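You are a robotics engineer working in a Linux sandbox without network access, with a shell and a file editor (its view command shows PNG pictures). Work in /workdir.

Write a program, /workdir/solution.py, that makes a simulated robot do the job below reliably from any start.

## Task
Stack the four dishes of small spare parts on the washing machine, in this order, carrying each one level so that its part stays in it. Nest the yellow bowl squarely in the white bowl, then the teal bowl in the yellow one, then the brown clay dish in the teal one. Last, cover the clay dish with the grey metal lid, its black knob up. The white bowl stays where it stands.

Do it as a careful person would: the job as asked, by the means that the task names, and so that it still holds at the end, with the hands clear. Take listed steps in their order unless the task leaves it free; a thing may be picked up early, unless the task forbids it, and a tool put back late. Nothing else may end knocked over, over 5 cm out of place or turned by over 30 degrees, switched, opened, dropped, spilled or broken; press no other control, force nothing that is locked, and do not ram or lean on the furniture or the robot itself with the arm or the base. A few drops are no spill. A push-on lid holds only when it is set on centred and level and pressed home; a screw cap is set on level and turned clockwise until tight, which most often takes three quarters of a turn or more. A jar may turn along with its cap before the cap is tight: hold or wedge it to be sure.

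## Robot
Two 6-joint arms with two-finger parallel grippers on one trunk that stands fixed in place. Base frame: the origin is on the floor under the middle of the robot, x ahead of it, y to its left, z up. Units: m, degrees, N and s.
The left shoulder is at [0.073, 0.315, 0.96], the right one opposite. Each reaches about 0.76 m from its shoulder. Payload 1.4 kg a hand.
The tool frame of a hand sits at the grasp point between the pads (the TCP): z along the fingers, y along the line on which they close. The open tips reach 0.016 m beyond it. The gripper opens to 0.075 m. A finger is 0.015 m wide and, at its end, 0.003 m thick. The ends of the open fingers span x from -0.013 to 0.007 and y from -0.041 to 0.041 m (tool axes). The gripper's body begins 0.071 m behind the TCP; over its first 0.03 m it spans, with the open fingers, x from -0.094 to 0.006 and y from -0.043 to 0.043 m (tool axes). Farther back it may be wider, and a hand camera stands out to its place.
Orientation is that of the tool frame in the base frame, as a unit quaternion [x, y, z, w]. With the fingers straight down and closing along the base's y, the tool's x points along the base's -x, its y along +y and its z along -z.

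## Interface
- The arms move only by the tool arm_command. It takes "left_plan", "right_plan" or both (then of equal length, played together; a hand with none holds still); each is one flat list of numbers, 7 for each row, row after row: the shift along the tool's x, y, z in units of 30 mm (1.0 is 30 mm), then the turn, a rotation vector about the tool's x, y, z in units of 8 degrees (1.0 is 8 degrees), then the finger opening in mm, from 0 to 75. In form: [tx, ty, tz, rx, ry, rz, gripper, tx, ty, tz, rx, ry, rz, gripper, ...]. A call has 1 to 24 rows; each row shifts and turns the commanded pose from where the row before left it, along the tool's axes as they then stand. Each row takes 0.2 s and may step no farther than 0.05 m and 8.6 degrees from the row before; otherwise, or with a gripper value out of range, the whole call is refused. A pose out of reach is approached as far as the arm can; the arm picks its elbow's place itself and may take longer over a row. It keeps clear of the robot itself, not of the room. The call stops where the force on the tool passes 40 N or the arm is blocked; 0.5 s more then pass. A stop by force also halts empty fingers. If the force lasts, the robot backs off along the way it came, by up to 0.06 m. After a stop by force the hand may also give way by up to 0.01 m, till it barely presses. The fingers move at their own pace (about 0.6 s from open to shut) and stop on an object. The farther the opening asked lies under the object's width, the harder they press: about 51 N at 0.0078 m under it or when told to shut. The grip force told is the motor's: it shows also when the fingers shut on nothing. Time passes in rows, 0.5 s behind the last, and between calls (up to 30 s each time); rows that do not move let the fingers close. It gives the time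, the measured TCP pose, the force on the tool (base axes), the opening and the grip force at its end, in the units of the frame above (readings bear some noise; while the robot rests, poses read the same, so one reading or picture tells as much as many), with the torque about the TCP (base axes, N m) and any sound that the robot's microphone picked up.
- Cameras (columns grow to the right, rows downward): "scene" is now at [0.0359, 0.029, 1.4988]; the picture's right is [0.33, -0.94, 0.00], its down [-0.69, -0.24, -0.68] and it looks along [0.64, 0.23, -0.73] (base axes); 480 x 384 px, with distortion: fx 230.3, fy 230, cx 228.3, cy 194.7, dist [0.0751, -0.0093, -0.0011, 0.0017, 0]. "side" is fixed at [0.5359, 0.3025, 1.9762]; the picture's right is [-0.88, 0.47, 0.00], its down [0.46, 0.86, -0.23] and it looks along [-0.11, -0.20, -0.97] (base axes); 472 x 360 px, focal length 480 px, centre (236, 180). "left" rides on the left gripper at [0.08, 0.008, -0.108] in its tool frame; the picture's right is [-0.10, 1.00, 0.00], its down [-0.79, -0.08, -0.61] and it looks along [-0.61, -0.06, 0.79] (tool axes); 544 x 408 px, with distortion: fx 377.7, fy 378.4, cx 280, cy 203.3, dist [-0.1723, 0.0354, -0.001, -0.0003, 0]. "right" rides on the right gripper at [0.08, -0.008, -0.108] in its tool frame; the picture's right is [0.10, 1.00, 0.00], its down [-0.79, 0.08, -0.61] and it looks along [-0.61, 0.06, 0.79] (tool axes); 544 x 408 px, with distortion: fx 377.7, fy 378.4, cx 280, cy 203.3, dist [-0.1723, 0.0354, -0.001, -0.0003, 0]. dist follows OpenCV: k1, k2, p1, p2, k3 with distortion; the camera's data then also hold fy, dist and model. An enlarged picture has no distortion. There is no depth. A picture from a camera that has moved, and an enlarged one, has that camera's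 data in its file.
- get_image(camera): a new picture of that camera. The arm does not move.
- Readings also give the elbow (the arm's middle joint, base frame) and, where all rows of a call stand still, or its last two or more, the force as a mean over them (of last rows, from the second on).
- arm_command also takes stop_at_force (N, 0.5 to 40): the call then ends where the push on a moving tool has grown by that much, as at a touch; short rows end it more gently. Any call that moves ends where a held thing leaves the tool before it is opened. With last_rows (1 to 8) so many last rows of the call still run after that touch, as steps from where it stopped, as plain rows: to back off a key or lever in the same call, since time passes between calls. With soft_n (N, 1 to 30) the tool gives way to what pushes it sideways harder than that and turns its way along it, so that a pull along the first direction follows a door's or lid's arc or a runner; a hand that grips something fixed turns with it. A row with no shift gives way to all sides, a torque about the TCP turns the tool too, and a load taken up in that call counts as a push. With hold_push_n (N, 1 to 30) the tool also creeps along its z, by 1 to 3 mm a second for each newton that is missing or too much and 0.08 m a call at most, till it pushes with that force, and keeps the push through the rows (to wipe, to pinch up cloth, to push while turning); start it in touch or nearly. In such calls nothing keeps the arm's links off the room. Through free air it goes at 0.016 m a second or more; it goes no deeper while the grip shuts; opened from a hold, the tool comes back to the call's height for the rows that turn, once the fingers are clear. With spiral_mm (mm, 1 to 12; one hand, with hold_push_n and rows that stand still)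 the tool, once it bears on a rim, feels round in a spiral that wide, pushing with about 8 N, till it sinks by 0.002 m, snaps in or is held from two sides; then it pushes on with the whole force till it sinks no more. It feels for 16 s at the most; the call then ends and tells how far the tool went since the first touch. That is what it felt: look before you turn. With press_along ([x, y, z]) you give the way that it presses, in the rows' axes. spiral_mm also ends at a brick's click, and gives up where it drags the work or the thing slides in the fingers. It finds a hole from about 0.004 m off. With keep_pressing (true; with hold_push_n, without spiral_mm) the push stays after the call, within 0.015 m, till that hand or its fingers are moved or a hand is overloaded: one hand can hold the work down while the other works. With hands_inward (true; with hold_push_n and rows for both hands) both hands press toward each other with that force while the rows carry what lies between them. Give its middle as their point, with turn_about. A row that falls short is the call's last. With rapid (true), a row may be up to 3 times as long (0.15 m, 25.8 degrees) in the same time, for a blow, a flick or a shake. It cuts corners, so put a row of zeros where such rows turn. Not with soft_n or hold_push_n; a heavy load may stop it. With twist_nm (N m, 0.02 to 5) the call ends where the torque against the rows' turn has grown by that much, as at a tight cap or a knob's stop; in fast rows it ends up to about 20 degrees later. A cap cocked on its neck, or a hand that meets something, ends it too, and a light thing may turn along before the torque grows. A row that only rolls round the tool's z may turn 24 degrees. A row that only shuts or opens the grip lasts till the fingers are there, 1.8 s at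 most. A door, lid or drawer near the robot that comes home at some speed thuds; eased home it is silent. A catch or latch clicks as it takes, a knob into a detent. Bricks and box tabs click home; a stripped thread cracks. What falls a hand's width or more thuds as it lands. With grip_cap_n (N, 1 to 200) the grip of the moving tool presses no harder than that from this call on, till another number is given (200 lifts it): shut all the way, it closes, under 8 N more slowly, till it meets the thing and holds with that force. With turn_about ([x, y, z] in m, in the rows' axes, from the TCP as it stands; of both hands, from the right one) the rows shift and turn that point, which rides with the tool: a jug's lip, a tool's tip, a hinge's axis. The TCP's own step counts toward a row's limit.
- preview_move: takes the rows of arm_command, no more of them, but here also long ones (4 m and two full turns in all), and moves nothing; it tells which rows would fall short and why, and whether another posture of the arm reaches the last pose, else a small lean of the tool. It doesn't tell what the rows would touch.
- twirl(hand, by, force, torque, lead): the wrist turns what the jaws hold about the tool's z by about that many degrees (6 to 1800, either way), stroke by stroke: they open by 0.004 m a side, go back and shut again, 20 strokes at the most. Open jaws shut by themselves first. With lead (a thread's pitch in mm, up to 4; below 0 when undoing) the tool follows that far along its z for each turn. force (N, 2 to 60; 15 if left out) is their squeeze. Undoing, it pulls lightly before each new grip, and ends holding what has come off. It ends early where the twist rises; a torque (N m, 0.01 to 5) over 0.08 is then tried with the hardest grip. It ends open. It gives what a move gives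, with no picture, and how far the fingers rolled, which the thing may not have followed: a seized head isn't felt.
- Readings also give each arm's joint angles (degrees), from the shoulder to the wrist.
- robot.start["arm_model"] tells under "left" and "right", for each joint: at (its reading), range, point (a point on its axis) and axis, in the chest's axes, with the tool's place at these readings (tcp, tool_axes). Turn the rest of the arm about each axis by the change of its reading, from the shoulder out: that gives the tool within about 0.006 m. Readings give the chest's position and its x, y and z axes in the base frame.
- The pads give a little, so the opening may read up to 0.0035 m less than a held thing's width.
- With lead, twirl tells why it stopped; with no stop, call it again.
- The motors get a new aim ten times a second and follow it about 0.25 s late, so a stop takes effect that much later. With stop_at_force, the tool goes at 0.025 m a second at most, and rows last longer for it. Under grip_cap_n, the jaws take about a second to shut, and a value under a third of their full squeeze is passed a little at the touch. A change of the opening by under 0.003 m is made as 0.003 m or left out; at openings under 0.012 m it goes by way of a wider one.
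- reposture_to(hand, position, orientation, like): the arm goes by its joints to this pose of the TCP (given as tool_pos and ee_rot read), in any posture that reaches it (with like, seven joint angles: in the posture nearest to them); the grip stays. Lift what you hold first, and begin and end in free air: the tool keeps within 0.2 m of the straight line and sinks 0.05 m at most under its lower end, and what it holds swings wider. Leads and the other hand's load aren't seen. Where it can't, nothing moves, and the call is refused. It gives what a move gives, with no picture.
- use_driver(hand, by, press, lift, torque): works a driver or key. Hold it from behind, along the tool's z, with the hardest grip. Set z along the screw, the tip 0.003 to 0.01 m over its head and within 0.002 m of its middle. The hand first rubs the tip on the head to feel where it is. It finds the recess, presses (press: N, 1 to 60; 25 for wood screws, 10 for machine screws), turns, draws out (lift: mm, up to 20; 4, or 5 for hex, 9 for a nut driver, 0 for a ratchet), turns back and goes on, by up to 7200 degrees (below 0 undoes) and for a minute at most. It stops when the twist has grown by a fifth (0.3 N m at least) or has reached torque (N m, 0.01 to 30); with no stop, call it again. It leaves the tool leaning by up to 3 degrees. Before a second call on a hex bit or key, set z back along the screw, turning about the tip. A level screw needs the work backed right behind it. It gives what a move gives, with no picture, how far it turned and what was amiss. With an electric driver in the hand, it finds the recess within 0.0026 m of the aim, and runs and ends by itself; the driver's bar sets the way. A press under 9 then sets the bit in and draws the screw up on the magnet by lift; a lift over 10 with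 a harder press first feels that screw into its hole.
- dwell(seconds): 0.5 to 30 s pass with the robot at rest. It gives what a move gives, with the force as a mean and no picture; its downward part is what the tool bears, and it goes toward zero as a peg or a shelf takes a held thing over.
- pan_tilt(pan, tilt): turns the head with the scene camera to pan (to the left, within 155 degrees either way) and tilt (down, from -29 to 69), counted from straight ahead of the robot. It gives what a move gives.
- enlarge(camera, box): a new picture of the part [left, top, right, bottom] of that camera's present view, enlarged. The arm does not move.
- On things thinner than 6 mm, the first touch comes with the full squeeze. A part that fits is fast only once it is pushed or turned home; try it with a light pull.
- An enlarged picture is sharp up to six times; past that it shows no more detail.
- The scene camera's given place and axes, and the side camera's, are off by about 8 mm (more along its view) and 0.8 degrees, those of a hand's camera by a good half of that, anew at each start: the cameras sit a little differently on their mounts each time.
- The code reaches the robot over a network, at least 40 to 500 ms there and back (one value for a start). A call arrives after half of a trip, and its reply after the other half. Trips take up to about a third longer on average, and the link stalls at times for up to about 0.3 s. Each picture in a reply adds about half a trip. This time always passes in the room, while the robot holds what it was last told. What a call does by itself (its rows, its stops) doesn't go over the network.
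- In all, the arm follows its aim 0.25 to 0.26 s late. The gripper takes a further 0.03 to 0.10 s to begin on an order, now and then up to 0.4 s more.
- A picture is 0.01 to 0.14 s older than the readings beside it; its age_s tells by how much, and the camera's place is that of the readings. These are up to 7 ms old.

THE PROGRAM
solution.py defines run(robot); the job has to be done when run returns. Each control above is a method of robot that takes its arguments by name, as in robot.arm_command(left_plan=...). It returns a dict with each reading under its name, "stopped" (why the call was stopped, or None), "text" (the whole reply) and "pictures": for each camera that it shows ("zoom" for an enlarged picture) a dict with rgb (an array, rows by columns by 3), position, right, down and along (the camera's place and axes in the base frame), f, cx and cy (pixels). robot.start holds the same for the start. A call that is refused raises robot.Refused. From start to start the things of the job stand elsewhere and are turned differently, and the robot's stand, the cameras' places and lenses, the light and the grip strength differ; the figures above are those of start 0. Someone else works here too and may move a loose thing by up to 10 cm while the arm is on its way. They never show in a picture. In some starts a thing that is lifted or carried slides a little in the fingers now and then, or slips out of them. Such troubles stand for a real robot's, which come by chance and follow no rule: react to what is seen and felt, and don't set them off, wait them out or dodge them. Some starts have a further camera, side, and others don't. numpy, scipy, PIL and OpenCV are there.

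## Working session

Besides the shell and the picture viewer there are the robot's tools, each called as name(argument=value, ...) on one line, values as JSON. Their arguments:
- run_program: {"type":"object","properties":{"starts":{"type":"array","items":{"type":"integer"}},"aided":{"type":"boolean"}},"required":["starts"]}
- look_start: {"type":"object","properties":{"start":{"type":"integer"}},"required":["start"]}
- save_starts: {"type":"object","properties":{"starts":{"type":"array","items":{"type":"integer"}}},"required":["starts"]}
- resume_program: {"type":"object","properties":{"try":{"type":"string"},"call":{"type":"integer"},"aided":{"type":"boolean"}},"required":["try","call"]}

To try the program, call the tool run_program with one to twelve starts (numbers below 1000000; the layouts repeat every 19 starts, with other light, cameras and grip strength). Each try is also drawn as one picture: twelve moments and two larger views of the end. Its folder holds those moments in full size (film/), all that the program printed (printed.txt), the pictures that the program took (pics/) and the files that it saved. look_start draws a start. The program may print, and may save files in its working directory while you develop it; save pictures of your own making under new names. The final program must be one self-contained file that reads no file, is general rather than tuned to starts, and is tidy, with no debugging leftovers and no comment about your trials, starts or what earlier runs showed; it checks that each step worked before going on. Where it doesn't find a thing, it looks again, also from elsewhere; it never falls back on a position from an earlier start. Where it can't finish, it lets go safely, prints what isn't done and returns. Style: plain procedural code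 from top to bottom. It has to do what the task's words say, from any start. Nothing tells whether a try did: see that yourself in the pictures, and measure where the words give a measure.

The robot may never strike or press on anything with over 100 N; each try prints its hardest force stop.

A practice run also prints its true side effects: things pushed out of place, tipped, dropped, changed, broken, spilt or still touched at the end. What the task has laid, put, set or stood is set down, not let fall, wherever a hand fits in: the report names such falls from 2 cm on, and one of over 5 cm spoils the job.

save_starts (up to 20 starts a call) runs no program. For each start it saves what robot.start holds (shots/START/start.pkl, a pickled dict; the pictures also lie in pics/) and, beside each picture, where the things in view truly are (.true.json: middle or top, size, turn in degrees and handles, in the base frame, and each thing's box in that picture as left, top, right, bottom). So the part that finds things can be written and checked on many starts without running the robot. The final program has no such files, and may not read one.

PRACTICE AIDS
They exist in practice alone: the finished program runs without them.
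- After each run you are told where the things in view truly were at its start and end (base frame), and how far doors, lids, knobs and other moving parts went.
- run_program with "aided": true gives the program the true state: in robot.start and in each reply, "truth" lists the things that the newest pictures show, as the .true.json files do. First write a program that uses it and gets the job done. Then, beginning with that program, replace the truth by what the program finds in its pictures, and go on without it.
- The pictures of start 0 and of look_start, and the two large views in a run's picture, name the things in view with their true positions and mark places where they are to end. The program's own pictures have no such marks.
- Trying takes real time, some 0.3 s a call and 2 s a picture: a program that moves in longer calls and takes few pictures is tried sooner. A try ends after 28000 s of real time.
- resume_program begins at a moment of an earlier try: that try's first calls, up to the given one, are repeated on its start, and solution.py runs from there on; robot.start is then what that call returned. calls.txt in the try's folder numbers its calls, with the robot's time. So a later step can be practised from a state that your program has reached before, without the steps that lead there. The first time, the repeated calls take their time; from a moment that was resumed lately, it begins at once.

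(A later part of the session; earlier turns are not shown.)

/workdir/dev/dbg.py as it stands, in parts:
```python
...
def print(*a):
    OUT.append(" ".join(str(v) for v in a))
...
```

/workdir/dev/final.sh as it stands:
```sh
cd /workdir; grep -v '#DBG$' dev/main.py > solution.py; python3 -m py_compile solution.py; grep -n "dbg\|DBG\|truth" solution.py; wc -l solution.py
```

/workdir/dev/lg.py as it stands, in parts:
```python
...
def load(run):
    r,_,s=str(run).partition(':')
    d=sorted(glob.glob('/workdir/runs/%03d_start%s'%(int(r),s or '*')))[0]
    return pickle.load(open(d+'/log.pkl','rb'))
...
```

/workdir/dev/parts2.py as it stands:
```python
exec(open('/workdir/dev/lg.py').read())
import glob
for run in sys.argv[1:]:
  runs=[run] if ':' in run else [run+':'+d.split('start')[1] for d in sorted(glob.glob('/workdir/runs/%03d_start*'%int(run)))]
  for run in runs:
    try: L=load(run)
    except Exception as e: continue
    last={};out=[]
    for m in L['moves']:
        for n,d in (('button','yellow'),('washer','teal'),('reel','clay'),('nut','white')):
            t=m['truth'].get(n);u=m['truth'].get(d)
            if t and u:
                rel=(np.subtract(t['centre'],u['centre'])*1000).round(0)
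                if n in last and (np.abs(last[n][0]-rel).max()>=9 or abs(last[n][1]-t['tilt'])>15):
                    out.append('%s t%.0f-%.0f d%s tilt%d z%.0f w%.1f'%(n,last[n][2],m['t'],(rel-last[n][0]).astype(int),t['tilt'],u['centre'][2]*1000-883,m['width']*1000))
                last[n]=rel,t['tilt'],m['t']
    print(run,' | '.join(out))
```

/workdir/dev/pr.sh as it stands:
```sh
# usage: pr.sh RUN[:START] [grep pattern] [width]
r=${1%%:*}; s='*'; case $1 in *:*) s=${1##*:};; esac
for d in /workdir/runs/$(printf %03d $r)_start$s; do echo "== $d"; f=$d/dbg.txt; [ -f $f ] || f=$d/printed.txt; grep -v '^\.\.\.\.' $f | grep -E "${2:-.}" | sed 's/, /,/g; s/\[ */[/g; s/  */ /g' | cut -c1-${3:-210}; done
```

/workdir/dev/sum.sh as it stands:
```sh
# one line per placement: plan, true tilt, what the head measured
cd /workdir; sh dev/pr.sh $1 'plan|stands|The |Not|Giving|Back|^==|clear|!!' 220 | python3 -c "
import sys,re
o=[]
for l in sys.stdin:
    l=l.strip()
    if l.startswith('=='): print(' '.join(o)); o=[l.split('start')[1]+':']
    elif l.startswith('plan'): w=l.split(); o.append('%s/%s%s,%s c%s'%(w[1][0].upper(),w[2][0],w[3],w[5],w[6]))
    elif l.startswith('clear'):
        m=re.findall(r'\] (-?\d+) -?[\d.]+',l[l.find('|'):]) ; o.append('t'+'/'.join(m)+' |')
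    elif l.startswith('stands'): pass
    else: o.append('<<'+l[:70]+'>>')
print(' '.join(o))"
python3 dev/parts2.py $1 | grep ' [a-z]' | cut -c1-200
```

```bash
cd /workdir && sh dev/sum.sh 33; python3 dev/grips3.py 33 2>&1 | tail -8; sh dev/pr.sh 33:80 "plan|stands|seated|clear|SETBACK" 170
```

```text
76: Y/l120,40 c0.3 t-1/2 | T/r-120,45 c1.0 t2/2 | C/l130,40 c0.4 t3/2 | L/l90,40 c0.2 t2/2 |
77: Y/l120,40 c0.3 t-1/1 | T/r-140,45 c0.6 t1/1 | C/l120,40 c0.4 t1/1 | L/l90,45 c0.3 t1/1 |
78: Y/l120,40 c0.3 t-1/1 | T/r-100,60 c3.4 t1/1 | C/l130,45 c2.1 t1/1 | L/l90,50 c1.8 t1/1 |
79: Y/l120,40 c0.3 t-1/2 | T/r-110,50 c1.0 t3/2 | C/l130,40 c1.0 t1/1 | L/l90,50 c0.7 t1/1 |
80: Y/l120,40 c0.3 t-1/1 | T/r-130,45 c0.8 t1/2 | C/l130,40 c1.5 t3/0 | L/l90,50 c0.7 t7/7 | L/l-90,50 c0.9 t5/5 |
81: Y/l120,40 c0.3 t-1/1 | T/r-130,40 c0.3 t1/0 | C/l120,40 c0.4 t1/1 | L/l90,40 c0.4 t1/1 |
33:77 washer t113-118 d[14  9  1] tilt3 z2 w6.2
clay run start tilt fwd rad yaw tilt w5 w hop
33:79 41 f9 r2 y8 t0 w4.2 h2 | 33:76 42 f14 r3 y17 t1 w4.3 h2 | 33:77 41 f-1 r2 y-1 t1 w4.3 h1 | 33:81 39 f-0 r3 y-1 t0 w4.4 h0 | 33:80 41 f4 r3 y5 t0 w6.8 h1 | 33:78 44 f5 r2 y4 t2 w9.0 h4
teal run start tilt fwd rad yaw tilt w5 w hop
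33:80 44 f2 r0 y2 t2 w4.7 h2 | 33:81 44 f-1 r1 y1 t4 w5.1 h9 | 33:76 42 f-2 r0 y-2 t1 w5.8 h1 | 33:77 47 f1 r-5 y-0 t3 w6.2 h16 | 33:79 48 f-1 r1 y-1 t1 w6.2 h1 | 33:78 60 f1 r-1 y1 t1 w6.9 h1
yellow run start tilt fwd rad yaw tilt w5 w hop
33:77 41 f3 r0 y3 t1 w2.4 h1 | 33:81 40 f3 r1 y3 t1 w2.4 h1 | 33:79 40 f3 r-1 y3 t2 w2.5 h3 | 33:80 41 f6 r0 y5 t2 w2.8 h5 | 33:78 39 f5 r1 y4 t3 w5.5 h2 | 33:76 42 f0 r-2 y0 t1 w6.1 h1
== /workdir/runs/033_start80
plan yellow left 120 120 40 0.3
 seated t 75.5 w 0.0028 14.6 F [-4.3,2.0,-1.8] lag [0. 0. 0.] | white [0.56,0.058,0.883] 0 90.0 | yellow [0.56,0.058,0.906] 1 73.0 | part [5. -1.] 1
 clear t 93.4 w 0.075 0.1 F [0.0,-0.5,0.1] lag [2. 0. -2.] | white [0.56,0.058,0.883] -1 90.0 | yellow [0.56,0.058,0.906] 1 73.0
 stands? yellow [-0.4 0.5 5.9] [-0.7 0.9]
plan teal right -130 -120 45 0.8
 seated t 151.6 w 0.0043 14.0 F [-1.9,-1.7,-1.9] lag [-0. 1. -1.] | yellow [0.561,0.058,0.906] 1 74.0 | teal [0.56,0.06,0.938] 2 118.0 | part [1. 2.] 2
 clear t 171.2 w 0.075 0.1 F [0.7,-0.5,0.1] lag [4. -1. -3.] | yellow [0.561,0.058,0.906] 1 74.0 | teal [0.56,0.06,0.938] 2 118.0
 stands? teal [-0.1 1. 2.9] [-0.7 -1. ]
plan clay left 130 120 40 1.5
 seated t 250.9 w 0.0065 45.1 F [-0.6,0.8,-0.4] lag [-1. -1. -2.] | teal [0.56,0.06,0.937] 3 116.0 | clay [0.558,0.057,0.973] 1 64.0 | part [0. 0.] 1
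 clear t 269.3 w 0.075 0.1 F [0.7,0.7,-0.9] lag [2. -2. -2.] | teal [0.56,0.06,0.937] 3 116.0 | clay [0.558,0.057,0.972] 0 64.0
 stands? clay [-1.5 -1.1 1.9] [0.1 1. ]
plan lid left 90 90 50 0.7
 seated t 334.1 w 0.0329 28.7 F [-3.4,2.4,-2.8] lag [-0. -0. -1.] | clay [0.558,0.057,0.971] 1 63.0 | lid [0.558,0.056,1.023] 1 -152.0
 clear t 351.4 w 0.075 0.1 F [-2.0,-2.7,-3.8] lag [1. 1. -2.] | clay [0.557,0.055,0.966] 7 57.0 | lid [0.56,0.059,1.017] 7 -158.0
 stands? lid [0.2 -0.5 -5.6] [3.2 6.8]
plan lid left -90 -90 50 0.9
 seated t 420.4 w 0.0325 30.9 F [-0.1,0.7,-1.5] lag [-0. -1. -1.] | clay [0.557,0.054,0.966] 5 57.0 | lid [0.56,0.054,1.021] 2 -159.0
 clear t 437.1 w 0.0747 0.0 F [1.6,-0.6,2.3] lag [0. 1. -3.] | clay [0.557,0.054,0.966] 5 57.0 | lid [0.561,0.056,1.017] 5 -160.0
 stands? lid [1.1 -3. -5.2] [2.1 5.2]
```

```bash
cd /workdir && python3 - <<'E'
import pickle,numpy as np
np.set_printoptions(precision=4,suppress=True,linewidth=200)
L=pickle.load(open('runs/033_start80/log.pkl','rb'))
for m in sorted(L['moves']+L['pics'],key=lambda m:m['t']):
    if 318<m['t']<352 or 408<m['t']<432:
        t=m['truth']
        print(m['t'],'read' in m and (m['read'][:3,3],m['width'],m['force']),*['| %s %s %s %s'%(n[0],t[n]['centre'],t[n]['tilt'],t[n]['yaw']) for n in('teal','clay','lid') if n in t])
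E
```

```text
319.0 (array([0.562 , 0.0562, 1.0724]), 0.0329, [4.8, -2.1, 1.3]) | t [0.56, 0.06, 0.937] 3 116.0 | c [0.558, 0.057, 0.972] 0 64.0 | l [0.559, 0.058, 1.047] 1 -152.0
319.0 False | t [0.56, 0.06, 0.937] 3 116.0 | c [0.558, 0.057, 0.972] 0 64.0 | l [0.559, 0.058, 1.047] 1 -152.0
320.7 (array([0.5609, 0.0557, 1.0658]), 0.0329, [7.3, -3.2, 3.2]) | t [0.56, 0.06, 0.937] 3 116.0 | c [0.558, 0.057, 0.972] 0 64.0 | l [0.558, 0.059, 1.04] 1 -152.0
320.7 False | t [0.56, 0.06, 0.937] 3 116.0 | c [0.558, 0.057, 0.972] 0 64.0 | l [0.558, 0.059, 1.04] 1 -152.0
322.4 (array([0.5612, 0.0563, 1.0624]), 0.0329, [10.6, -5.5, 4.5]) | t [0.56, 0.06, 0.937] 3 116.0 | c [0.558, 0.057, 0.972] 0 64.0 | l [0.558, 0.059, 1.036] 1 -152.0
322.4 False | t [0.56, 0.06, 0.937] 3 116.0 | c [0.558, 0.057, 0.972] 0 64.0 | l [0.558, 0.059, 1.036] 1 -152.0
324.1 (array([0.5611, 0.0546, 1.0586]), 0.0329, [7.1, -2.6, 2.9]) | t [0.56, 0.06, 0.937] 3 116.0 | c [0.558, 0.057, 0.972] 0 64.0 | l [0.559, 0.059, 1.033] 1 -152.0
324.1 False | t [0.56, 0.06, 0.937] 3 116.0 | c [0.558, 0.057, 0.972] 0 64.0 | l [0.559, 0.059, 1.033] 1 -152.0
325.8 (array([0.5599, 0.0548, 1.0545]), 0.0329, [10.5, -4.3, 4.3]) | t [0.56, 0.06, 0.937] 3 116.0 | c [0.558, 0.057, 0.972] 0 64.0 | l [0.558, 0.058, 1.029] 1 -152.0
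325.8 False | t [0.56, 0.06, 0.937] 3 116.0 | c [0.558, 0.057, 0.972] 0 64.0 | l [0.557, 0.058, 1.028] 1 -152.0
327.4 (array([0.5606, 0.0536, 1.0512]), 0.0329, [6.4, -2.2, 1.5]) | t [0.56, 0.06, 0.937] 3 116.0 | c [0.558, 0.057, 0.972] 0 64.0 | l [0.558, 0.057, 1.026] 1 -152.0
327.4 False | t [0.56, 0.06, 0.937] 3 116.0 | c [0.558, 0.057, 0.972] 0 64.0 | l [0.558, 0.057, 1.026] 1 -152.0
329.1 (array([0.5609, 0.0531, 1.0485]), 0.0329, [8.3, -4.0, 3.3]) | t [0.56, 0.06, 0.937] 3 115.0 | c [0.558, 0.057, 0.971] 1 63.0 | l [0.559, 0.057, 1.023] 1 -152.0
329.1 False | t [0.56, 0.06, 0.937] 3 115.0 | c [0.558, 0.057, 0.971] 1 63.0 | l [0.559, 0.057, 1.023] 1 -152.0
330.7 (array([0.5608, 0.0531, 1.0476]), 0.0329, [1.7, -0.1, 1.0]) | t [0.56, 0.06, 0.937] 3 115.0 | c [0.558, 0.057, 0.971] 1 63.0 | l [0.559, 0.057, 1.023] 1 -152.0
330.7 False | t [0.56, 0.06, 0.937] 3 115.0 | c [0.558, 0.057, 0.971] 1 63.0 | l [0.559, 0.057, 1.023] 1 -152.0
332.4 (array([0.5604, 0.0523, 1.0476]), 0.0329, [4.4, -1.2, 2.5]) | t [0.56, 0.06, 0.937] 3 115.0 | c [0.558, 0.057, 0.971] 1 63.0 | l [0.559, 0.056, 1.023] 1 -152.0
332.4 False | t [0.56, 0.06, 0.937] 3 115.0 | c [0.558, 0.057, 0.971] 1 63.0 | l [0.559, 0.056, 1.023] 1 -152.0
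334.1 (array([0.5602, 0.0522, 1.0474]), 0.0329, [-3.4, 2.4, -2.8]) | t [0.56, 0.06, 0.937] 3 115.0 | c [0.558, 0.057, 0.971] 1 63.0 | l [0.558, 0.056, 1.023] 1 -152.0
336.0 (array([0.5605, 0.0526, 1.0474]), 0.044, [-0.4, 0.2, -0.6]) | t [0.56, 0.059, 0.933] 2 110.0 | c [0.557, 0.055, 0.966] 7 57.0 | l [0.56, 0.059, 1.017] 7 -158.0
337.2 (array([0.5578, 0.0532, 1.0555]), 0.044, [-4.8, 3.1, -4.3]) | t [0.56, 0.059, 0.933] 2 110.0 | c [0.557, 0.055, 0.966] 7 57.0 | l [0.56, 0.059, 1.017] 7 -158.0
338.3 (array([0.5572, 0.0536, 1.0573]), 0.053, [0.3, 0.4, -2.5]) | t [0.56, 0.059, 0.933] 2 110.0 | c [0.557, 0.055, 0.966] 7 57.0 | l [0.56, 0.059, 1.017] 7 -158.0
340.7 (array([0.5311, 0.0669, 1.089 ]), 0.053, [3.0, -1.2, 1.1]) | t [0.56, 0.059, 0.933] 2 110.0 | c [0.557, 0.055, 0.966] 7 57.0 | l [0.56, 0.059, 1.017] 7 -158.0
342.8 (array([0.4898, 0.0887, 1.1478]), 0.053, [-3.5, 1.5, -5.3]) | t [0.56, 0.059, 0.933] 2 110.0 | c [0.557, 0.055, 0.966] 7 57.0 | l [0.56, 0.059, 1.017] 7 -158.0
344.7 (array([0.3993, 0.1376, 1.1466]), 0.053, [4.5, -2.6, 5.6]) | t [0.56, 0.059, 0.933] 2 110.0 | c [0.557, 0.055, 0.966] 7 57.0 | l [0.56, 0.059, 1.017] 7 -158.0
350.3 (array([0.3796, 0.5243, 1.1226]), 0.053, [-1.8, -1.3, -2.7]) | t [0.56, 0.059, 0.933] 2 110.0 | c [0.557, 0.055, 0.966] 7 57.0 | l [0.56, 0.059, 1.017] 7 -158.0
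351.4 (array([0.3799, 0.5245, 1.1222]), 0.075, [-2.0, -2.7, -3.8]) | t [0.56, 0.059, 0.933] 2 110.0 | c [0.557, 0.055, 0.966] 7 57.0 | l [0.56, 0.059, 1.017] 7 -158.0
351.4 False | t [0.56, 0.059, 0.933] 2 110.0 | c [0.557, 0.055, 0.966] 7 57.0 | l [0.56, 0.059, 1.017] 7 -158.0
408.6 (array([0.5623, 0.0559, 1.0553]), 0.0325, [7.7, -4.2, 3.0]) | t [0.56, 0.059, 0.933] 2 110.0 | c [0.557, 0.055, 0.966] 7 57.0 | l [0.558, 0.057, 1.028] 1 -159.0
408.6 False | t [0.56, 0.059, 0.933] 2 110.0 | c [0.557, 0.055, 0.966] 7 57.0 | l [0.558, 0.057, 1.028] 1 -159.0
410.2 (array([0.562 , 0.0571, 1.053 ]), 0.0325, [-3.9, 0.5, -2.2]) | t [0.56, 0.059, 0.933] 2 110.0 | c [0.557, 0.055, 0.966] 7 57.0 | l [0.558, 0.058, 1.026] 1 -159.0
410.2 False | t [0.56, 0.059, 0.933] 2 110.0 | c [0.557, 0.055, 0.966] 7 57.0 | l [0.558, 0.059, 1.026] 1 -159.0
411.9 (array([0.5625, 0.0556, 1.0523]), 0.0325, [1.7, -0.6, -0.2]) | t [0.56, 0.059, 0.933] 2 110.0 | c [0.557, 0.055, 0.966] 7 57.0 | l [0.559, 0.059, 1.026] 1 -159.0
411.9 False | t [0.56, 0.059, 0.933] 2 110.0 | c [0.557, 0.055, 0.966] 7 57.0 | l [0.559, 0.059, 1.026] 1 -159.0
413.6 (array([0.5608, 0.0547, 1.0491]), 0.0325, [-2.2, 1.3, -3.4]) | t [0.56, 0.059, 0.933] 2 110.0 | c [0.557, 0.055, 0.966] 7 57.0 | l [0.558, 0.059, 1.023] 1 -159.0
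413.6 False | t [0.56, 0.059, 0.933] 2 110.0 | c [0.557, 0.055, 0.966] 7 57.0 | l [0.558, 0.059, 1.023] 1 -159.0
415.4 (array([0.5623, 0.054 , 1.0494]), 0.0325, [4.7, -1.5, 3.2]) | t [0.561, 0.059, 0.933] 2 110.0 | c [0.557, 0.055, 0.966] 6 57.0 | l [0.559, 0.058, 1.023] 1 -159.0
415.4 False | t [0.561, 0.059, 0.933] 2 110.0 | c [0.557, 0.055, 0.966] 6 57.0 | l [0.559, 0.058, 1.023] 1 -159.0
417.0 (array([0.5624, 0.0518, 1.0483]), 0.0325, [5.4, -2.5, 3.8]) | t [0.561, 0.059, 0.933] 3 110.0 | c [0.557, 0.055, 0.966] 6 57.0 | l [0.56, 0.056, 1.022] 1 -159.0
417.0 False | t [0.561, 0.059, 0.933] 3 110.0 | c [0.557, 0.055, 0.966] 6 57.0 | l [0.56, 0.056, 1.022] 1 -159.0
418.7 (array([0.5624, 0.0513, 1.0472]), 0.0325, [5.0, -1.3, 3.7]) | t [0.561, 0.059, 0.933] 4 110.0 | c [0.557, 0.054, 0.966] 5 57.0 | l [0.56, 0.055, 1.021] 1 -159.0
418.7 False | t [0.561, 0.06, 0.933] 4 110.0 | c [0.557, 0.054, 0.966] 5 57.0 | l [0.56, 0.055, 1.021] 1 -159.0
420.4 (array([0.5622, 0.0503, 1.0475]), 0.0325, [-0.1, 0.7, -1.5]) | t [0.561, 0.06, 0.933] 4 110.0 | c [0.557, 0.054, 0.966] 5 57.0 | l [0.56, 0.054, 1.021] 2 -159.0
421.8 (array([0.5622, 0.05  , 1.0478]), 0.0437, [2.7, -0.9, 1.0]) | t [0.561, 0.06, 0.933] 4 110.0 | c [0.557, 0.054, 0.966] 5 57.0 | l [0.561, 0.056, 1.017] 5 -160.0
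422.9 (array([0.5591, 0.0512, 1.0537]), 0.0437, [-1.9, 0.6, -4.0]) | t [0.561, 0.06, 0.933] 4 110.0 | c [0.557, 0.054, 0.966] 5 57.0 | l [0.561, 0.056, 1.017] 5 -160.0
424.1 (array([0.559 , 0.0512, 1.0542]), 0.0527, [1.0, -0.3, -1.0]) | t [0.561, 0.06, 0.933] 4 110.0 | c [0.557, 0.054, 0.966] 5 57.0 | l [0.561, 0.056, 1.017] 5 -160.0
426.4 (array([0.5308, 0.0669, 1.087 ]), 0.0527, [4.7, -1.9, 3.0]) | t [0.561, 0.06, 0.933] 4 110.0 | c [0.557, 0.054, 0.966] 5 57.0 | l [0.561, 0.056, 1.017] 5 -160.0
428.4 (array([0.4895, 0.0888, 1.1459]), 0.0527, [0.4, -1.7, -2.5]) | t [0.561, 0.06, 0.933] 4 110.0 | c [0.557, 0.054, 0.966] 5 57.0 | l [0.561, 0.056, 1.017] 5 -160.0
430.3 (array([0.3993, 0.142 , 1.1452]), 0.0527, [3.4, -1.9, 4.0]) | t [0.561, 0.06, 0.933] 4 110.0 | c [0.557, 0.054, 0.966] 5 57.0 | l [0.561, 0.056, 1.017] 5 -160.0
```

View /workdir/runs/033_start80/film.png

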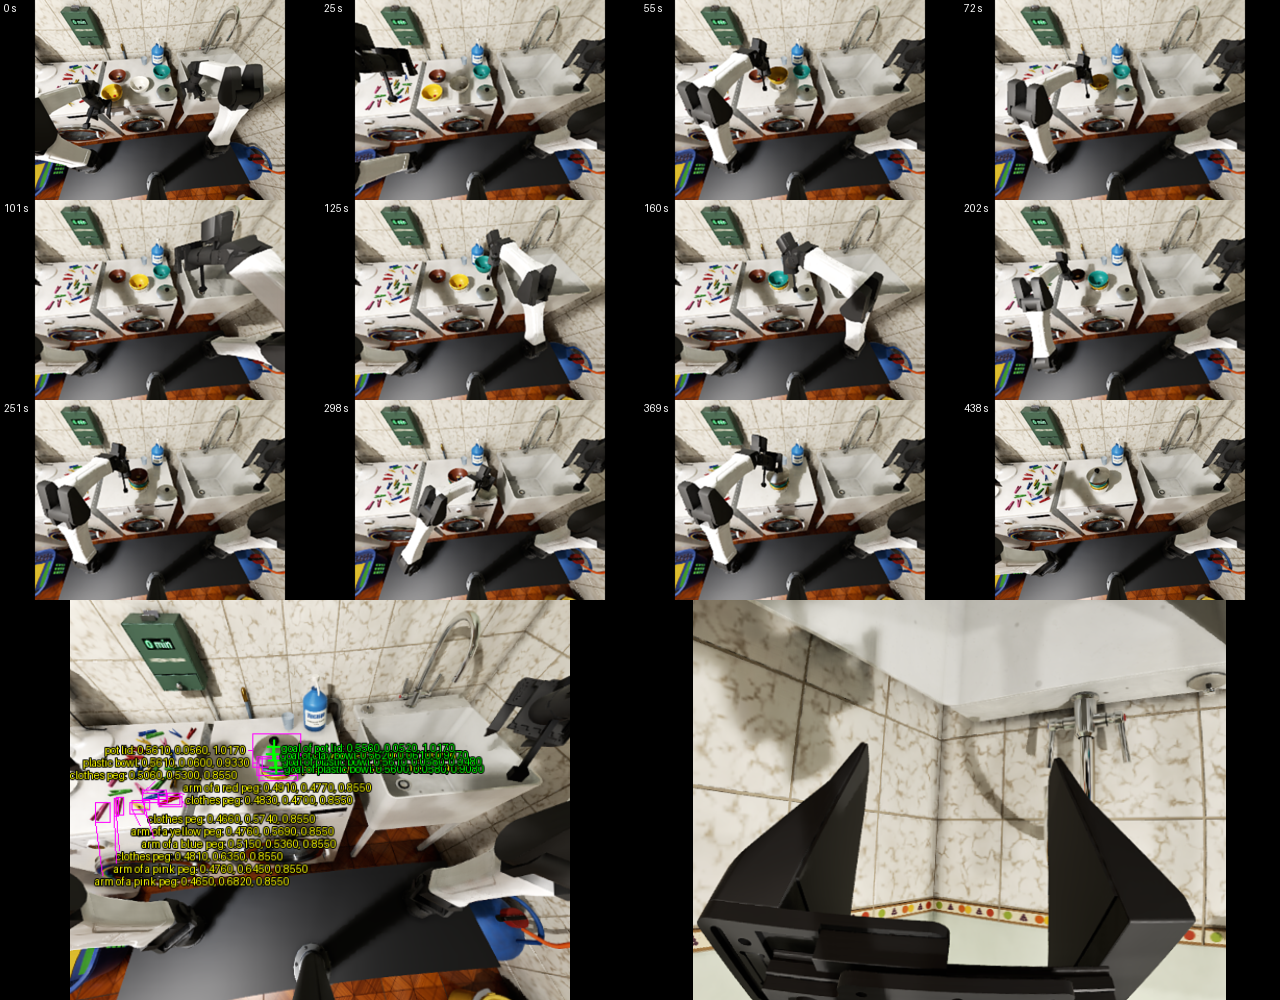

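```bash
cd /workdir && sh dev/final.sh && md5sum solution.py
```

```text
929 solution.py
f39316fc36db311bf01557185962bbca  solution.py
```

run_program(starts=[82,83,84,85,86,87,88,89,90,91,92,93])

```text
start 82: the program ran to its end; ended at 399 s after 261 calls; force stops 0; side effects: none; picture: runs/034_start82/film.png
truly, at the start (base frame, m): plastic bowl middle [0.45, 0.265, 0.883], turned 90.0 degrees; breakfast bowl top [0.51, 0.065, 0.855], turned 90.0 degrees; plastic bowl middle [0.63, -0.125, 0.883], turned 90.0 degrees; mill bowl top [0.45, 0.265, 0.855], turned 90.0 degrees; clay bowl middle [0.63, 0.245, 0.878], turned 90.0 degrees; fruit bowl top [0.63, -0.125, 0.855], turned 90.0 degrees; pot lid middle [0.453, -0.127, 0.873], turned 91.0 degrees; coat button middle [0.45, 0.265, 0.857], turned 90.0 degrees; washing machine soap drawer middle [0.437, 0.266, 0.77], slid to 0.0 (shut 0.0, open 0.2); washing machine start button middle [0.354, -0.175, 0.76], slid to -0.0 (shut 0.0, open 0.002); tumble dryer start button middle [0.334, 0.465, 0.76], slid to -0.0 (shut 0.0, open 0.002); clothes peg middle [0.433, 0.47, 0.855], turned 121.0 degrees; arm of a red peg middle [0.441, 0.477, 0.855], turned to -0.0 degrees (shut 0.0, open 22.0); washing machine program dial middle [0.346, 0.085, 0.776], turned to -0.0 degrees (shut 0.0, open 315.0); clothes peg middle [0.456, 0.53, 0.855], turned 113.0 degrees; arm of a yellow peg middle [0.532, 0.471, 0.855], turned to -0.0 degrees (shut 0.0, open 22.0)
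truly, at the end (base frame, m): plastic bowl middle [0.51, 0.065, 0.905], turned 68.0 degrees; breakfast bowl top [0.51, 0.065, 0.855], turned 91.0 degrees; plastic bowl middle [0.51, 0.065, 0.931], turned 104.0 degrees; mill bowl top [0.51, 0.065, 0.877], turned 68.0 degrees; clay bowl middle [0.51, 0.065, 0.968], turned 62.0 degrees; fruit bowl top [0.51, 0.065, 0.903], turned 104.0 degrees; pot lid middle [0.509, 0.064, 1.019], turned 111.0 degrees; clothes peg middle [0.416, 0.574, 0.855], turned 53.0 degrees; arm of a yellow peg middle [0.426, 0.569, 0.855], turned to -0.0 degrees (shut 0.0, open 22.0); clothes peg middle [0.433, 0.47, 0.855], turned 121.0 degrees; arm of a red peg middle [0.441, 0.477, 0.855], turned to -0.0 degrees (shut 0.0, open 22.0); clothes peg middle [0.456, 0.53, 0.855], turned 113.0 degrees; arm of a blue peg middle [0.465, 0.536, 0.855], turned to -0.0 degrees (shut 0.0, open 22.0); clothes peg middle [0.431, 0.635, 0.855], turned -164.0 degrees; arm of a pink peg middle [0.426, 0.645, 0.855], turned to -0.0 degrees (shut 0.0, open 22.0); arm of a green peg middle [0.521, 0.521, 0.855], turned to -0.0 degrees (shut 0.0, open 22.0)
truly, parts that move: washing machine soap drawer slides from 0 (shut) to 200 (open) mm: 0 at the start, 0 to 0 on the way, 0 at the end; washing machine start button slides from 0 (shut) to 2 (open) mm: -0 at the start, -0 to -0 on the way, -0 at the end; tumble dryer start button slides from 0 (shut) to 2 (open) mm: -0 at the start, -0 to -0 on the way, -0 at the end; arm of a red peg turns from 0 (shut) to 22 (open) degrees: -0 at the start, -0 to -0 on the way, -0 at the end; washing machine program dial turns from 0 (shut) to 315 (open) degrees: -0 at the start, -0 to -0 on the way, -0 at the end; arm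 of a yellow peg turns from 0 (shut) to 22 (open) degrees: -0 at the start, -0 to -0 on the way, -0 at the end; arm of a blue peg turns from 0 (shut) to 22 (open) degrees: -0 at the start, -0 to -0 on the way, -0 at the end; arm of a pink peg turns from 0 (shut) to 22 (open) degrees: -0 at the start, -0 to -0 on the way, -0 at the end
Done: the dishes are stacked and covered.

start 83: the program ran to its end; ended at 319 s after 252 calls; force stops 0; side effects: none; picture: runs/034_start83/film.png
truly, at the start (base frame, m): plastic bowl middle [0.506, 0.3, 0.883], turned 90.0 degrees; breakfast bowl top [0.566, 0.1, 0.855], turned 90.0 degrees; plastic bowl middle [0.686, -0.09, 0.883], turned 90.0 degrees; mill bowl top [0.506, 0.3, 0.855], turned 90.0 degrees; clay bowl middle [0.686, 0.28, 0.878], turned 90.0 degrees; fruit bowl top [0.686, -0.09, 0.855], turned 90.0 degrees; pot lid middle [0.48, -0.137, 0.873], turned -121.0 degrees; clothes peg middle [0.416, 0.574, 0.855], turned 53.0 degrees; tumble dryer power button middle [0.334, 0.57, 0.76], slid to -0.0 (shut 0.0, open 0.002); arm of a yellow peg middle [0.426, 0.569, 0.855], turned to -0.0 degrees (shut 0.0, open 22.0); clothes peg middle [0.431, 0.635, 0.855], turned -164.0 degrees; arm of a pink peg middle [0.426, 0.645, 0.855], turned to -0.0 degrees (shut 0.0, open 22.0); arm of a pink peg middle [0.415, 0.682, 0.855], turned to -0.0 degrees (shut 0.0, open 22.0); tumble dryer start button middle [0.334, 0.465, 0.76], slid to -0.0 (shut 0.0, open 0.002); clothes peg middle [0.456, 0.53, 0.855], turned 113.0 degrees; clothes peg middle [0.415, 0.693, 0.855], turned -10.0 degrees
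truly, at the end (base frame, m): plastic bowl middle [0.568, 0.101, 0.904], turned 75.0 degrees; breakfast bowl top [0.568, 0.101, 0.855], turned 88.0 degrees; plastic bowl middle [0.569, 0.102, 0.935], turned 105.0 degrees; mill bowl top [0.568, 0.101, 0.876], turned 75.0 degrees; clay bowl middle [0.565, 0.102, 0.97], turned 62.0 degrees; fruit bowl top [0.569, 0.101, 0.907], turned 105.0 degrees; pot lid middle [0.572, 0.101, 1.02], turned -95.0 degrees; clothes peg middle [0.416, 0.574, 0.855], turned 53.0 degrees; arm of a yellow peg middle [0.426, 0.569, 0.855], turned to -0.0 degrees (shut 0.0, open 22.0); clothes peg middle [0.433, 0.47, 0.855], turned 121.0 degrees; arm of a red peg middle [0.441, 0.477, 0.855], turned to -0.0 degrees (shut 0.0, open 22.0); clothes peg middle [0.456, 0.53, 0.855], turned 113.0 degrees; arm of a blue peg middle [0.465, 0.536, 0.855], turned to -0.0 degrees (shut 0.0, open 22.0); clothes peg middle [0.431, 0.635, 0.855], turned -164.0 degrees; arm of a pink peg middle [0.426, 0.645, 0.855], turned to -0.0 degrees (shut 0.0, open 22.0); arm of a green peg middle [0.521, 0.521, 0.855], turned to -0.0 degrees (shut 0.0, open 22.0)
truly, parts that move: tumble dryer power button slides from 0 (shut) to 2 (open) mm: -0 at the start, -0 to -0 on the way, -0 at the end; arm of a yellow peg turns from 0 (shut) to 22 (open) degrees: -0 at the start, -0 to -0 on the way, -0 at the end; arm of a pink peg turns from 0 (shut) to 22 (open) degrees: -0 at the start, -0 to -0 on the way, -0 at the end; arm of a pink peg turns from 0 (shut) to 22 (open) degrees: -0 at the start, -0 to -0 on the way, -0 at the end; tumble dryer start button slides from 0 (shut) to 2 (open) mm: -0 at the start, -0 to -0 on the way, -0 at the end; washing machine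 start button slides from 0 (shut) to 2 (open) mm: -0 at the start, -0 to -0 on the way, -0 at the end; arm of a red peg turns from 0 (shut) to 22 (open) degrees: -0 at the start, -0 to -0 on the way, -0 at the end; arm of a blue peg turns from 0 (shut) to 22 (open) degrees: -0 at the start, -0 to -0 on the way, -0 at the end
Done: the dishes are stacked and covered.

start 84: the program ran to its end; ended at 340 s after 276 calls; force stops 0; side effects: none; picture: runs/034_start84/film.png
truly, at the start (base frame, m): plastic bowl middle [0.499, 0.25, 0.883], turned 90.0 degrees; breakfast bowl top [0.559, 0.05, 0.855], turned 90.0 degrees; plastic bowl middle [0.679, -0.14, 0.883], turned 90.0 degrees; mill bowl top [0.499, 0.25, 0.855], turned 90.0 degrees; clay bowl middle [0.679, 0.23, 0.878], turned 90.0 degrees; fruit bowl top [0.679, -0.14, 0.855], turned 90.0 degrees; pot lid middle [0.449, -0.167, 0.873], turned -51.0 degrees; washing machine start button middle [0.354, -0.225, 0.76], slid to -0.0 (shut 0.0, open 0.002); tumble dryer start button middle [0.334, 0.415, 0.76], slid to -0.0 (shut 0.0, open 0.002); clothes peg middle [0.433, 0.42, 0.855], turned 121.0 degrees; arm of a red peg middle [0.441, 0.427, 0.855], turned to -0.0 degrees (shut 0.0, open 22.0); washing machine soap drawer middle [0.437, 0.216, 0.77], slid to 0.0 (shut 0.0, open 0.2); coat button middle [0.499, 0.25, 0.857], turned 90.0 degrees; washing machine power button middle [0.354, -0.12, 0.76], slid to -0.0 (shut 0.0, open 0.002); clothes peg middle [0.456, 0.48, 0.855], turned 113.0 degrees; arm of a blue peg middle [0.465, 0.486, 0.855], turned to -0.0 degrees (shut 0.0, open 22.0)
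truly, at the end (base frame, m): plastic bowl middle [0.561, 0.051, 0.903], turned 76.0 degrees; breakfast bowl top [0.561, 0.051, 0.855], turned 88.0 degrees; plastic bowl middle [0.561, 0.051, 0.929], turned 112.0 degrees; mill bowl top [0.562, 0.051, 0.875], turned 76.0 degrees; clay bowl middle [0.561, 0.051, 0.967], turned 74.0 degrees; fruit bowl top [0.561, 0.051, 0.901], turned 112.0 degrees; pot lid middle [0.561, 0.053, 1.017], turned -25.0 degrees; clothes peg middle [0.416, 0.524, 0.855], turned 53.0 degrees; arm of a yellow peg middle [0.426, 0.519, 0.855], turned to -0.0 degrees (shut 0.0, open 22.0); clothes peg middle [0.456, 0.48, 0.855], turned 113.0 degrees; arm of a blue peg middle [0.465, 0.486, 0.855], turned to -0.0 degrees (shut 0.0, open 22.0); clothes peg middle [0.431, 0.585, 0.855], turned -164.0 degrees; arm of a pink peg middle [0.426, 0.595, 0.855], turned to -0.0 degrees (shut 0.0, open 22.0); clothes peg middle [0.433, 0.42, 0.855], turned 121.0 degrees; arm of a red peg middle [0.441, 0.427, 0.855], turned to -0.0 degrees (shut 0.0, open 22.0); clothes peg middle [0.5, 0.545, 0.855], turned 41.0 degrees
truly, parts that move: washing machine start button slides from 0 (shut) to 2 (open) mm: -0 at the start, -0 to -0 on the way, -0 at the end; tumble dryer start button slides from 0 (shut) to 2 (open) mm: -0 at the start, -0 to -0 on the way, -0 at the end; arm of a red peg turns from 0 (shut) to 22 (open) degrees: -0 at the start, -0 to -0 on the way, -0 at the end; washing machine soap drawer slides from 0 (shut) to 200 (open) mm: 0 at the start, 0 to 0 on the way, 0 at the end; washing machine power button slides from 0 (shut) to 2 (open) mm: -0 at the start, -0 to -0 on the way, -0 at the end; arm of a blue peg turns from 0 (shut)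 to 22 (open) degrees: -0 at the start, -0 to -0 on the way, -0 at the end; arm of a yellow peg turns from 0 (shut) to 22 (open) degrees: -0 at the start, -0 to -0 on the way, -0 at the end; arm of a pink peg turns from 0 (shut) to 22 (open) degrees: -0 at the start, -0 to -0 on the way, -0 at the end
Done: the dishes are stacked and covered.

start 85: the program ran to its end; ended at 407 s after 266 calls; force stops 0; side effects: none; picture: runs/034_start85/film.png
truly, at the start (base frame, m): plastic bowl middle [0.556, 0.3, 0.883], turned 90.0 degrees; breakfast bowl top [0.616, 0.1, 0.855], turned 90.0 degrees; plastic bowl middle [0.736, -0.09, 0.883], turned 90.0 degrees; mill bowl top [0.556, 0.3, 0.855], turned 90.0 degrees; clay bowl middle [0.736, 0.28, 0.878], turned 90.0 degrees; fruit bowl top [0.736, -0.09, 0.855], turned 90.0 degrees; pot lid middle [0.486, -0.113, 0.873], turned 176.0 degrees; tumble dryer power button middle [0.384, 0.57, 0.76], slid to -0.0 (shut 0.0, open 0.002); washing machine start button middle [0.404, -0.175, 0.76], slid to -0.0 (shut 0.0, open 0.002); clothes peg middle [0.466, 0.574, 0.855], turned 53.0 degrees; arm of a yellow peg middle [0.476, 0.569, 0.855], turned to -0.0 degrees (shut 0.0, open 22.0); clothes peg middle [0.481, 0.635, 0.855], turned -164.0 degrees; arm of a pink peg middle [0.476, 0.645, 0.855], turned to -0.0 degrees (shut 0.0, open 22.0); tumble dryer program dial middle [0.376, 0.725, 0.776], turned to -0.0 degrees (shut 0.0, open 315.0); arm of a pink peg middle [0.465, 0.682, 0.855], turned to -0.0 degrees (shut 0.0, open 22.0); clothes peg middle [0.483, 0.47, 0.855], turned 121.0 degrees
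truly, at the end (base frame, m): plastic bowl middle [0.617, 0.101, 0.906], turned 71.0 degrees; breakfast bowl top [0.617, 0.101, 0.855], turned 90.0 degrees; plastic bowl middle [0.618, 0.102, 0.937], turned 113.0 degrees; mill bowl top [0.618, 0.1, 0.878], turned 71.0 degrees; clay bowl middle [0.612, 0.103, 0.972], turned 73.0 degrees; fruit bowl top [0.62, 0.101, 0.909], turned 113.0 degrees; pot lid middle [0.614, 0.104, 1.022], turned -159.0 degrees; clothes peg middle [0.466, 0.574, 0.855], turned 53.0 degrees; arm of a yellow peg middle [0.476, 0.569, 0.855], turned to -0.0 degrees (shut 0.0, open 22.0); clothes peg middle [0.483, 0.47, 0.855], turned 121.0 degrees; arm of a red peg middle [0.491, 0.477, 0.855], turned to -0.0 degrees (shut 0.0, open 22.0); clothes peg middle [0.506, 0.53, 0.855], turned 113.0 degrees; arm of a blue peg middle [0.515, 0.536, 0.855], turned to -0.0 degrees (shut 0.0, open 22.0); clothes peg middle [0.481, 0.635, 0.855], turned -164.0 degrees; arm of a pink peg middle [0.476, 0.645, 0.855], turned to -0.0 degrees (shut 0.0, open 22.0); arm of a pink peg middle [0.465, 0.682, 0.855], turned to -0.0 degrees (shut 0.0, open 22.0)
truly, parts that move: tumble dryer power button slides from 0 (shut) to 2 (open) mm: -0 at the start, -0 to -0 on the way, -0 at the end; washing machine start button slides from 0 (shut) to 2 (open) mm: -0 at the start, -0 to -0 on the way, -0 at the end; arm of a yellow peg turns from 0 (shut) to 22 (open) degrees: -0 at the start, -0 to -0 on the way, -0 at the end; arm of a pink peg turns from 0 (shut) to 22 (open) degrees: -0 at the start, -0 to -0 on the way, -0 at the end; tumble dryer program dial turns from 0 (shut) to 315 (open) degrees: -0 at the start, -0 to -0 on the way, -0 at the end; arm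 of a pink peg turns from 0 (shut) to 22 (open) degrees: -0 at the start, -0 to -0 on the way, -0 at the end; washing machine power button slides from 0 (shut) to 2 (open) mm: -0 at the start, -0 to -0 on the way, -0 at the end; arm of a red peg turns from 0 (shut) to 22 (open) degrees: -0 at the start, -0 to -0 on the way, -0 at the end
Done: the dishes are stacked and covered.

start 86: the program ran to its end; ended at 312 s after 257 calls; force stops 0; side effects: none; picture: runs/034_start86/film.png
truly, at the start (base frame, m): plastic bowl middle [0.5, 0.168, 0.883], turned 90.0 degrees; breakfast bowl top [0.56, -0.032, 0.855], turned 90.0 degrees; plastic bowl middle [0.68, -0.222, 0.883], turned 90.0 degrees; mill bowl top [0.5, 0.168, 0.855], turned 90.0 degrees; clay bowl middle [0.68, 0.148, 0.878], turned 90.0 degrees; fruit bowl top [0.68, -0.222, 0.855], turned 90.0 degrees; pot lid middle [0.491, -0.237, 0.873], turned -161.0 degrees; clothes peg middle [0.483, 0.37, 0.855], turned 121.0 degrees; arm of a red peg middle [0.491, 0.377, 0.855], turned to -0.0 degrees (shut 0.0, open 22.0); washing machine start button middle [0.404, -0.275, 0.76], slid to -0.0 (shut 0.0, open 0.002); tumble dryer start button middle [0.384, 0.365, 0.76], slid to -0.0 (shut 0.0, open 0.002); coat button middle [0.5, 0.168, 0.857], turned 90.0 degrees; clothes peg middle [0.506, 0.43, 0.855], turned 113.0 degrees; washing machine power button middle [0.404, -0.17, 0.76], slid to -0.0 (shut 0.0, open 0.002); arm of a blue peg middle [0.515, 0.436, 0.855], turned to -0.0 degrees (shut 0.0, open 22.0); arm of a yellow peg middle [0.476, 0.469, 0.855], turned to -0.0 degrees (shut 0.0, open 22.0)
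truly, at the end (base frame, m): plastic bowl middle [0.561, -0.033, 0.903], turned 66.0 degrees; breakfast bowl top [0.561, -0.033, 0.855], turned 90.0 degrees; plastic bowl middle [0.562, -0.032, 0.935], turned 110.0 degrees; mill bowl top [0.561, -0.033, 0.875], turned 66.0 degrees; clay bowl middle [0.558, -0.033, 0.97], turned 65.0 degrees; fruit bowl top [0.563, -0.032, 0.907], turned 110.0 degrees; pot lid middle [0.557, -0.032, 1.021], turned -140.0 degrees; arm of a pink peg middle [0.476, 0.545, 0.855], turned to -0.0 degrees (shut 0.0, open 22.0); clothes peg middle [0.466, 0.474, 0.855], turned 53.0 degrees; clothes peg middle [0.481, 0.535, 0.855], turned -164.0 degrees; arm of a pink peg middle [0.465, 0.582, 0.855], turned to -0.0 degrees (shut 0.0, open 22.0); arm of a yellow peg middle [0.476, 0.469, 0.855], turned to -0.0 degrees (shut 0.0, open 22.0); clothes peg middle [0.465, 0.593, 0.855], turned -10.0 degrees; clothes peg middle [0.506, 0.43, 0.855], turned 113.0 degrees; arm of a blue peg middle [0.515, 0.436, 0.855], turned to -0.0 degrees (shut 0.0, open 22.0); arm of a green peg middle [0.538, 0.553, 0.855], turned to -0.0 degrees (shut 0.0, open 22.0)
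truly, parts that move: arm of a red peg turns from 0 (shut) to 22 (open) degrees: -0 at the start, -0 to -0 on the way, -0 at the end; washing machine start button slides from 0 (shut) to 2 (open) mm: -0 at the start, -0 to -0 on the way, -0 at the end; tumble dryer start button slides from 0 (shut) to 2 (open) mm: -0 at the start, -0 to -0 on the way, -0 at the end; washing machine power button slides from 0 (shut) to 2 (open) mm: -0 at the start, -0 to -0 on the way, -0 at the end; arm of a blue peg turns from 0 (shut) to 22 (open) degrees: -0 at the start, -0 to -0 on the way, -0 at the end; arm of a yellow peg turns from 0 (shut) to 22 (open) degrees: -0 at the start, -0 to -0 on the way, -0 at the end; arm of a pink peg turns from 0 (shut) to 22 (open) degrees: -0 at the start, -0 to -0 on the way, -0 at the end; arm of a pink peg turns from 0 (shut) to 22 (open) degrees: -0 at the start, -0 to -0 on the way, -0 at the end
Done: the dishes are stacked and covered.

start 87: the program ran to its end; ended at 516 s after 311 calls; force stops 0; side effects: none; picture: runs/034_start87/film.png
truly, at the start (base frame, m): plastic bowl middle [0.55, 0.26, 0.883], turned 90.0 degrees; breakfast bowl top [0.61, 0.06, 0.855], turned 90.0 degrees; plastic bowl middle [0.73, -0.13, 0.883], turned 90.0 degrees; mill bowl top [0.55, 0.26, 0.855], turned 90.0 degrees; clay bowl middle [0.73, 0.24, 0.878], turned 90.0 degrees; fruit bowl top [0.73, -0.13, 0.855], turned 90.0 degrees; pot lid middle [0.55, -0.15, 0.873], turned 90.0 degrees; coat button middle [0.55, 0.26, 0.857], turned 90.0 degrees; washing machine soap drawer middle [0.537, 0.266, 0.77], slid to 0.0 (shut 0.0, open 0.2); washing machine start button middle [0.454, -0.175, 0.76], slid to -0.0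 (shut 0.0, open 0.002); tumble dryer start button middle [0.434, 0.465, 0.76], slid to -0.0 (shut 0.0, open 0.002); clothes peg middle [0.533, 0.47, 0.855], turned 121.0 degrees; arm of a red peg middle [0.541, 0.477, 0.855], turned to -0.0 degrees (shut 0.0, open 22.0); washing machine program dial middle [0.446, 0.085, 0.776], turned to -0.0 degrees (shut 0.0, open 315.0); washing machine power button middle [0.454, -0.07, 0.76], slid to -0.0 (shut 0.0, open 0.002); clothes peg middle [0.556, 0.53, 0.855], turned 113.0 degrees
truly, at the end (base frame, m): plastic bowl middle [0.612, 0.059, 0.905], turned 75.0 degrees; breakfast bowl top [0.612, 0.059, 0.855], turned 89.0 degrees; plastic bowl middle [0.611, 0.059, 0.932], turned 75.0 degrees; mill bowl top [0.612, 0.059, 0.877], turned 75.0 degrees; clay bowl middle [0.607, 0.058, 0.965], turned 64.0 degrees; fruit bowl top [0.612, 0.059, 0.904], turned 75.0 degrees; pot lid middle [0.614, 0.063, 1.015], turned 110.0 degrees; clothes peg middle [0.516, 0.574, 0.855], turned 53.0 degrees; arm of a yellow peg middle [0.526, 0.569, 0.855], turned to -0.0 degrees (shut 0.0, open 22.0); clothes peg middle [0.533, 0.47, 0.855], turned 121.0 degrees; arm of a red peg middle [0.541, 0.477, 0.855], turned to -0.0 degrees (shut 0.0, open 22.0); clothes peg middle [0.556, 0.53, 0.855], turned 113.0 degrees; arm of a blue peg middle [0.565, 0.536, 0.855], turned to -0.0 degrees (shut 0.0, open 22.0); clothes peg middle [0.531, 0.635, 0.855], turned -164.0 degrees; arm of a pink peg middle [0.526, 0.645, 0.855], turned to -0.0 degrees (shut 0.0, open 22.0); arm of a pink peg middle [0.515, 0.682, 0.855], turned to -0.0 degrees (shut 0.0, open 22.0)
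truly, parts that move: washing machine soap drawer slides from 0 (shut) to 200 (open) mm: 0 at the start, 0 to 0 on the way, 0 at the end; washing machine start button slides from 0 (shut) to 2 (open) mm: -0 at the start, -0 to -0 on the way, -0 at the end; tumble dryer start button slides from 0 (shut) to 2 (open) mm: -0 at the start, -0 to -0 on the way, -0 at the end; arm of a red peg turns from 0 (shut) to 22 (open) degrees: -0 at the start, -0 to -0 on the way, -0 at the end; washing machine program dial turns from 0 (shut) to 315 (open) degrees: -0 at the start, -0 to -0 on the way, -0 at the end; washing machine power button slides from 0 (shut) to 2 (open) mm: -0 at the start, -0 to -0 on the way, -0 at the end; arm of a yellow peg turns from 0 (shut) to 22 (open) degrees: -0 at the start, -0 to -0 on the way, -0 at the end; arm of a blue peg turns from 0 (shut) to 22 (open) degrees: -0 at the start, -0 to -0 on the way, -0 at the end
The clay dish: the right arm didn't get there: out of reach.
Done: the dishes are stacked and covered.

start 88: the program ran to its end; ended at 433 s after 285 calls; force stops 0; side effects: reel tipped; reel was pushed out of place; picture: runs/034_start88/film.png
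truly, at the start (base frame, m): plastic bowl middle [0.5, 0.252, 0.883], turned 90.0 degrees; breakfast bowl top [0.56, 0.052, 0.855], turned 90.0 degrees; plastic bowl middle [0.68, -0.138, 0.883], turned 90.0 degrees; mill bowl top [0.5, 0.252, 0.855], turned 90.0 degrees; clay bowl middle [0.68, 0.232, 0.878], turned 90.0 degrees; fruit bowl top [0.68, -0.138, 0.855], turned 90.0 degrees; pot lid middle [0.5, -0.158, 0.873], turned 90.0 degrees; washing machine start button middle [0.404, -0.175, 0.76], slid to -0.0 (shut 0.0, open 0.002); coat button middle [0.5, 0.252, 0.857], turned 90.0 degrees; washing machine soap drawer middle [0.487, 0.266, 0.77], slid to 0.0 (shut 0.0, open 0.2); tumble dryer start button middle [0.384, 0.465, 0.76], slid to -0.0 (shut 0.0, open 0.002); clothes peg middle [0.483, 0.47, 0.855], turned 121.0 degrees; arm of a red peg middle [0.491, 0.477, 0.855], turned to -0.0 degrees (shut 0.0, open 22.0); washing machine program dial middle [0.396, 0.085, 0.776], turned to -0.0 degrees (shut 0.0, open 315.0); washing machine power button middle [0.404, -0.07, 0.76], slid to -0.0 (shut 0.0, open 0.002); clothes peg middle [0.506, 0.53, 0.855], turned 113.0 degrees
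truly, at the end (base frame, m): plastic bowl middle [0.562, 0.055, 0.896], turned 93.0 degrees; breakfast bowl top [0.561, 0.053, 0.855], turned 90.0 degrees; plastic bowl middle [0.562, 0.055, 0.93], turned 117.0 degrees; mill bowl top [0.561, 0.055, 0.868], turned 93.0 degrees; clay bowl middle [0.562, 0.051, 0.964], turned 52.0 degrees; fruit bowl top [0.562, 0.056, 0.901], turned 117.0 degrees; pot lid middle [0.564, 0.054, 1.014], turned 110.0 degrees; clothes peg middle [0.466, 0.574, 0.855], turned 53.0 degrees; arm of a yellow peg middle [0.476, 0.569, 0.855], turned to -0.0 degrees (shut 0.0, open 22.0); clothes peg middle [0.483, 0.47, 0.855], turned 121.0 degrees; arm of a red peg middle [0.491, 0.477, 0.855], turned to -0.0 degrees (shut 0.0, open 22.0); clothes peg middle [0.506, 0.53, 0.855], turned 113.0 degrees; arm of a blue peg middle [0.515, 0.536, 0.855], turned to -0.0 degrees (shut 0.0, open 22.0); clothes peg middle [0.481, 0.635, 0.855], turned -164.0 degrees; arm of a pink peg middle [0.476, 0.645, 0.855], turned to -0.0 degrees (shut 0.0, open 22.0); arm of a pink peg middle [0.465, 0.682, 0.855], turned to -0.0 degrees (shut 0.0, open 22.0)
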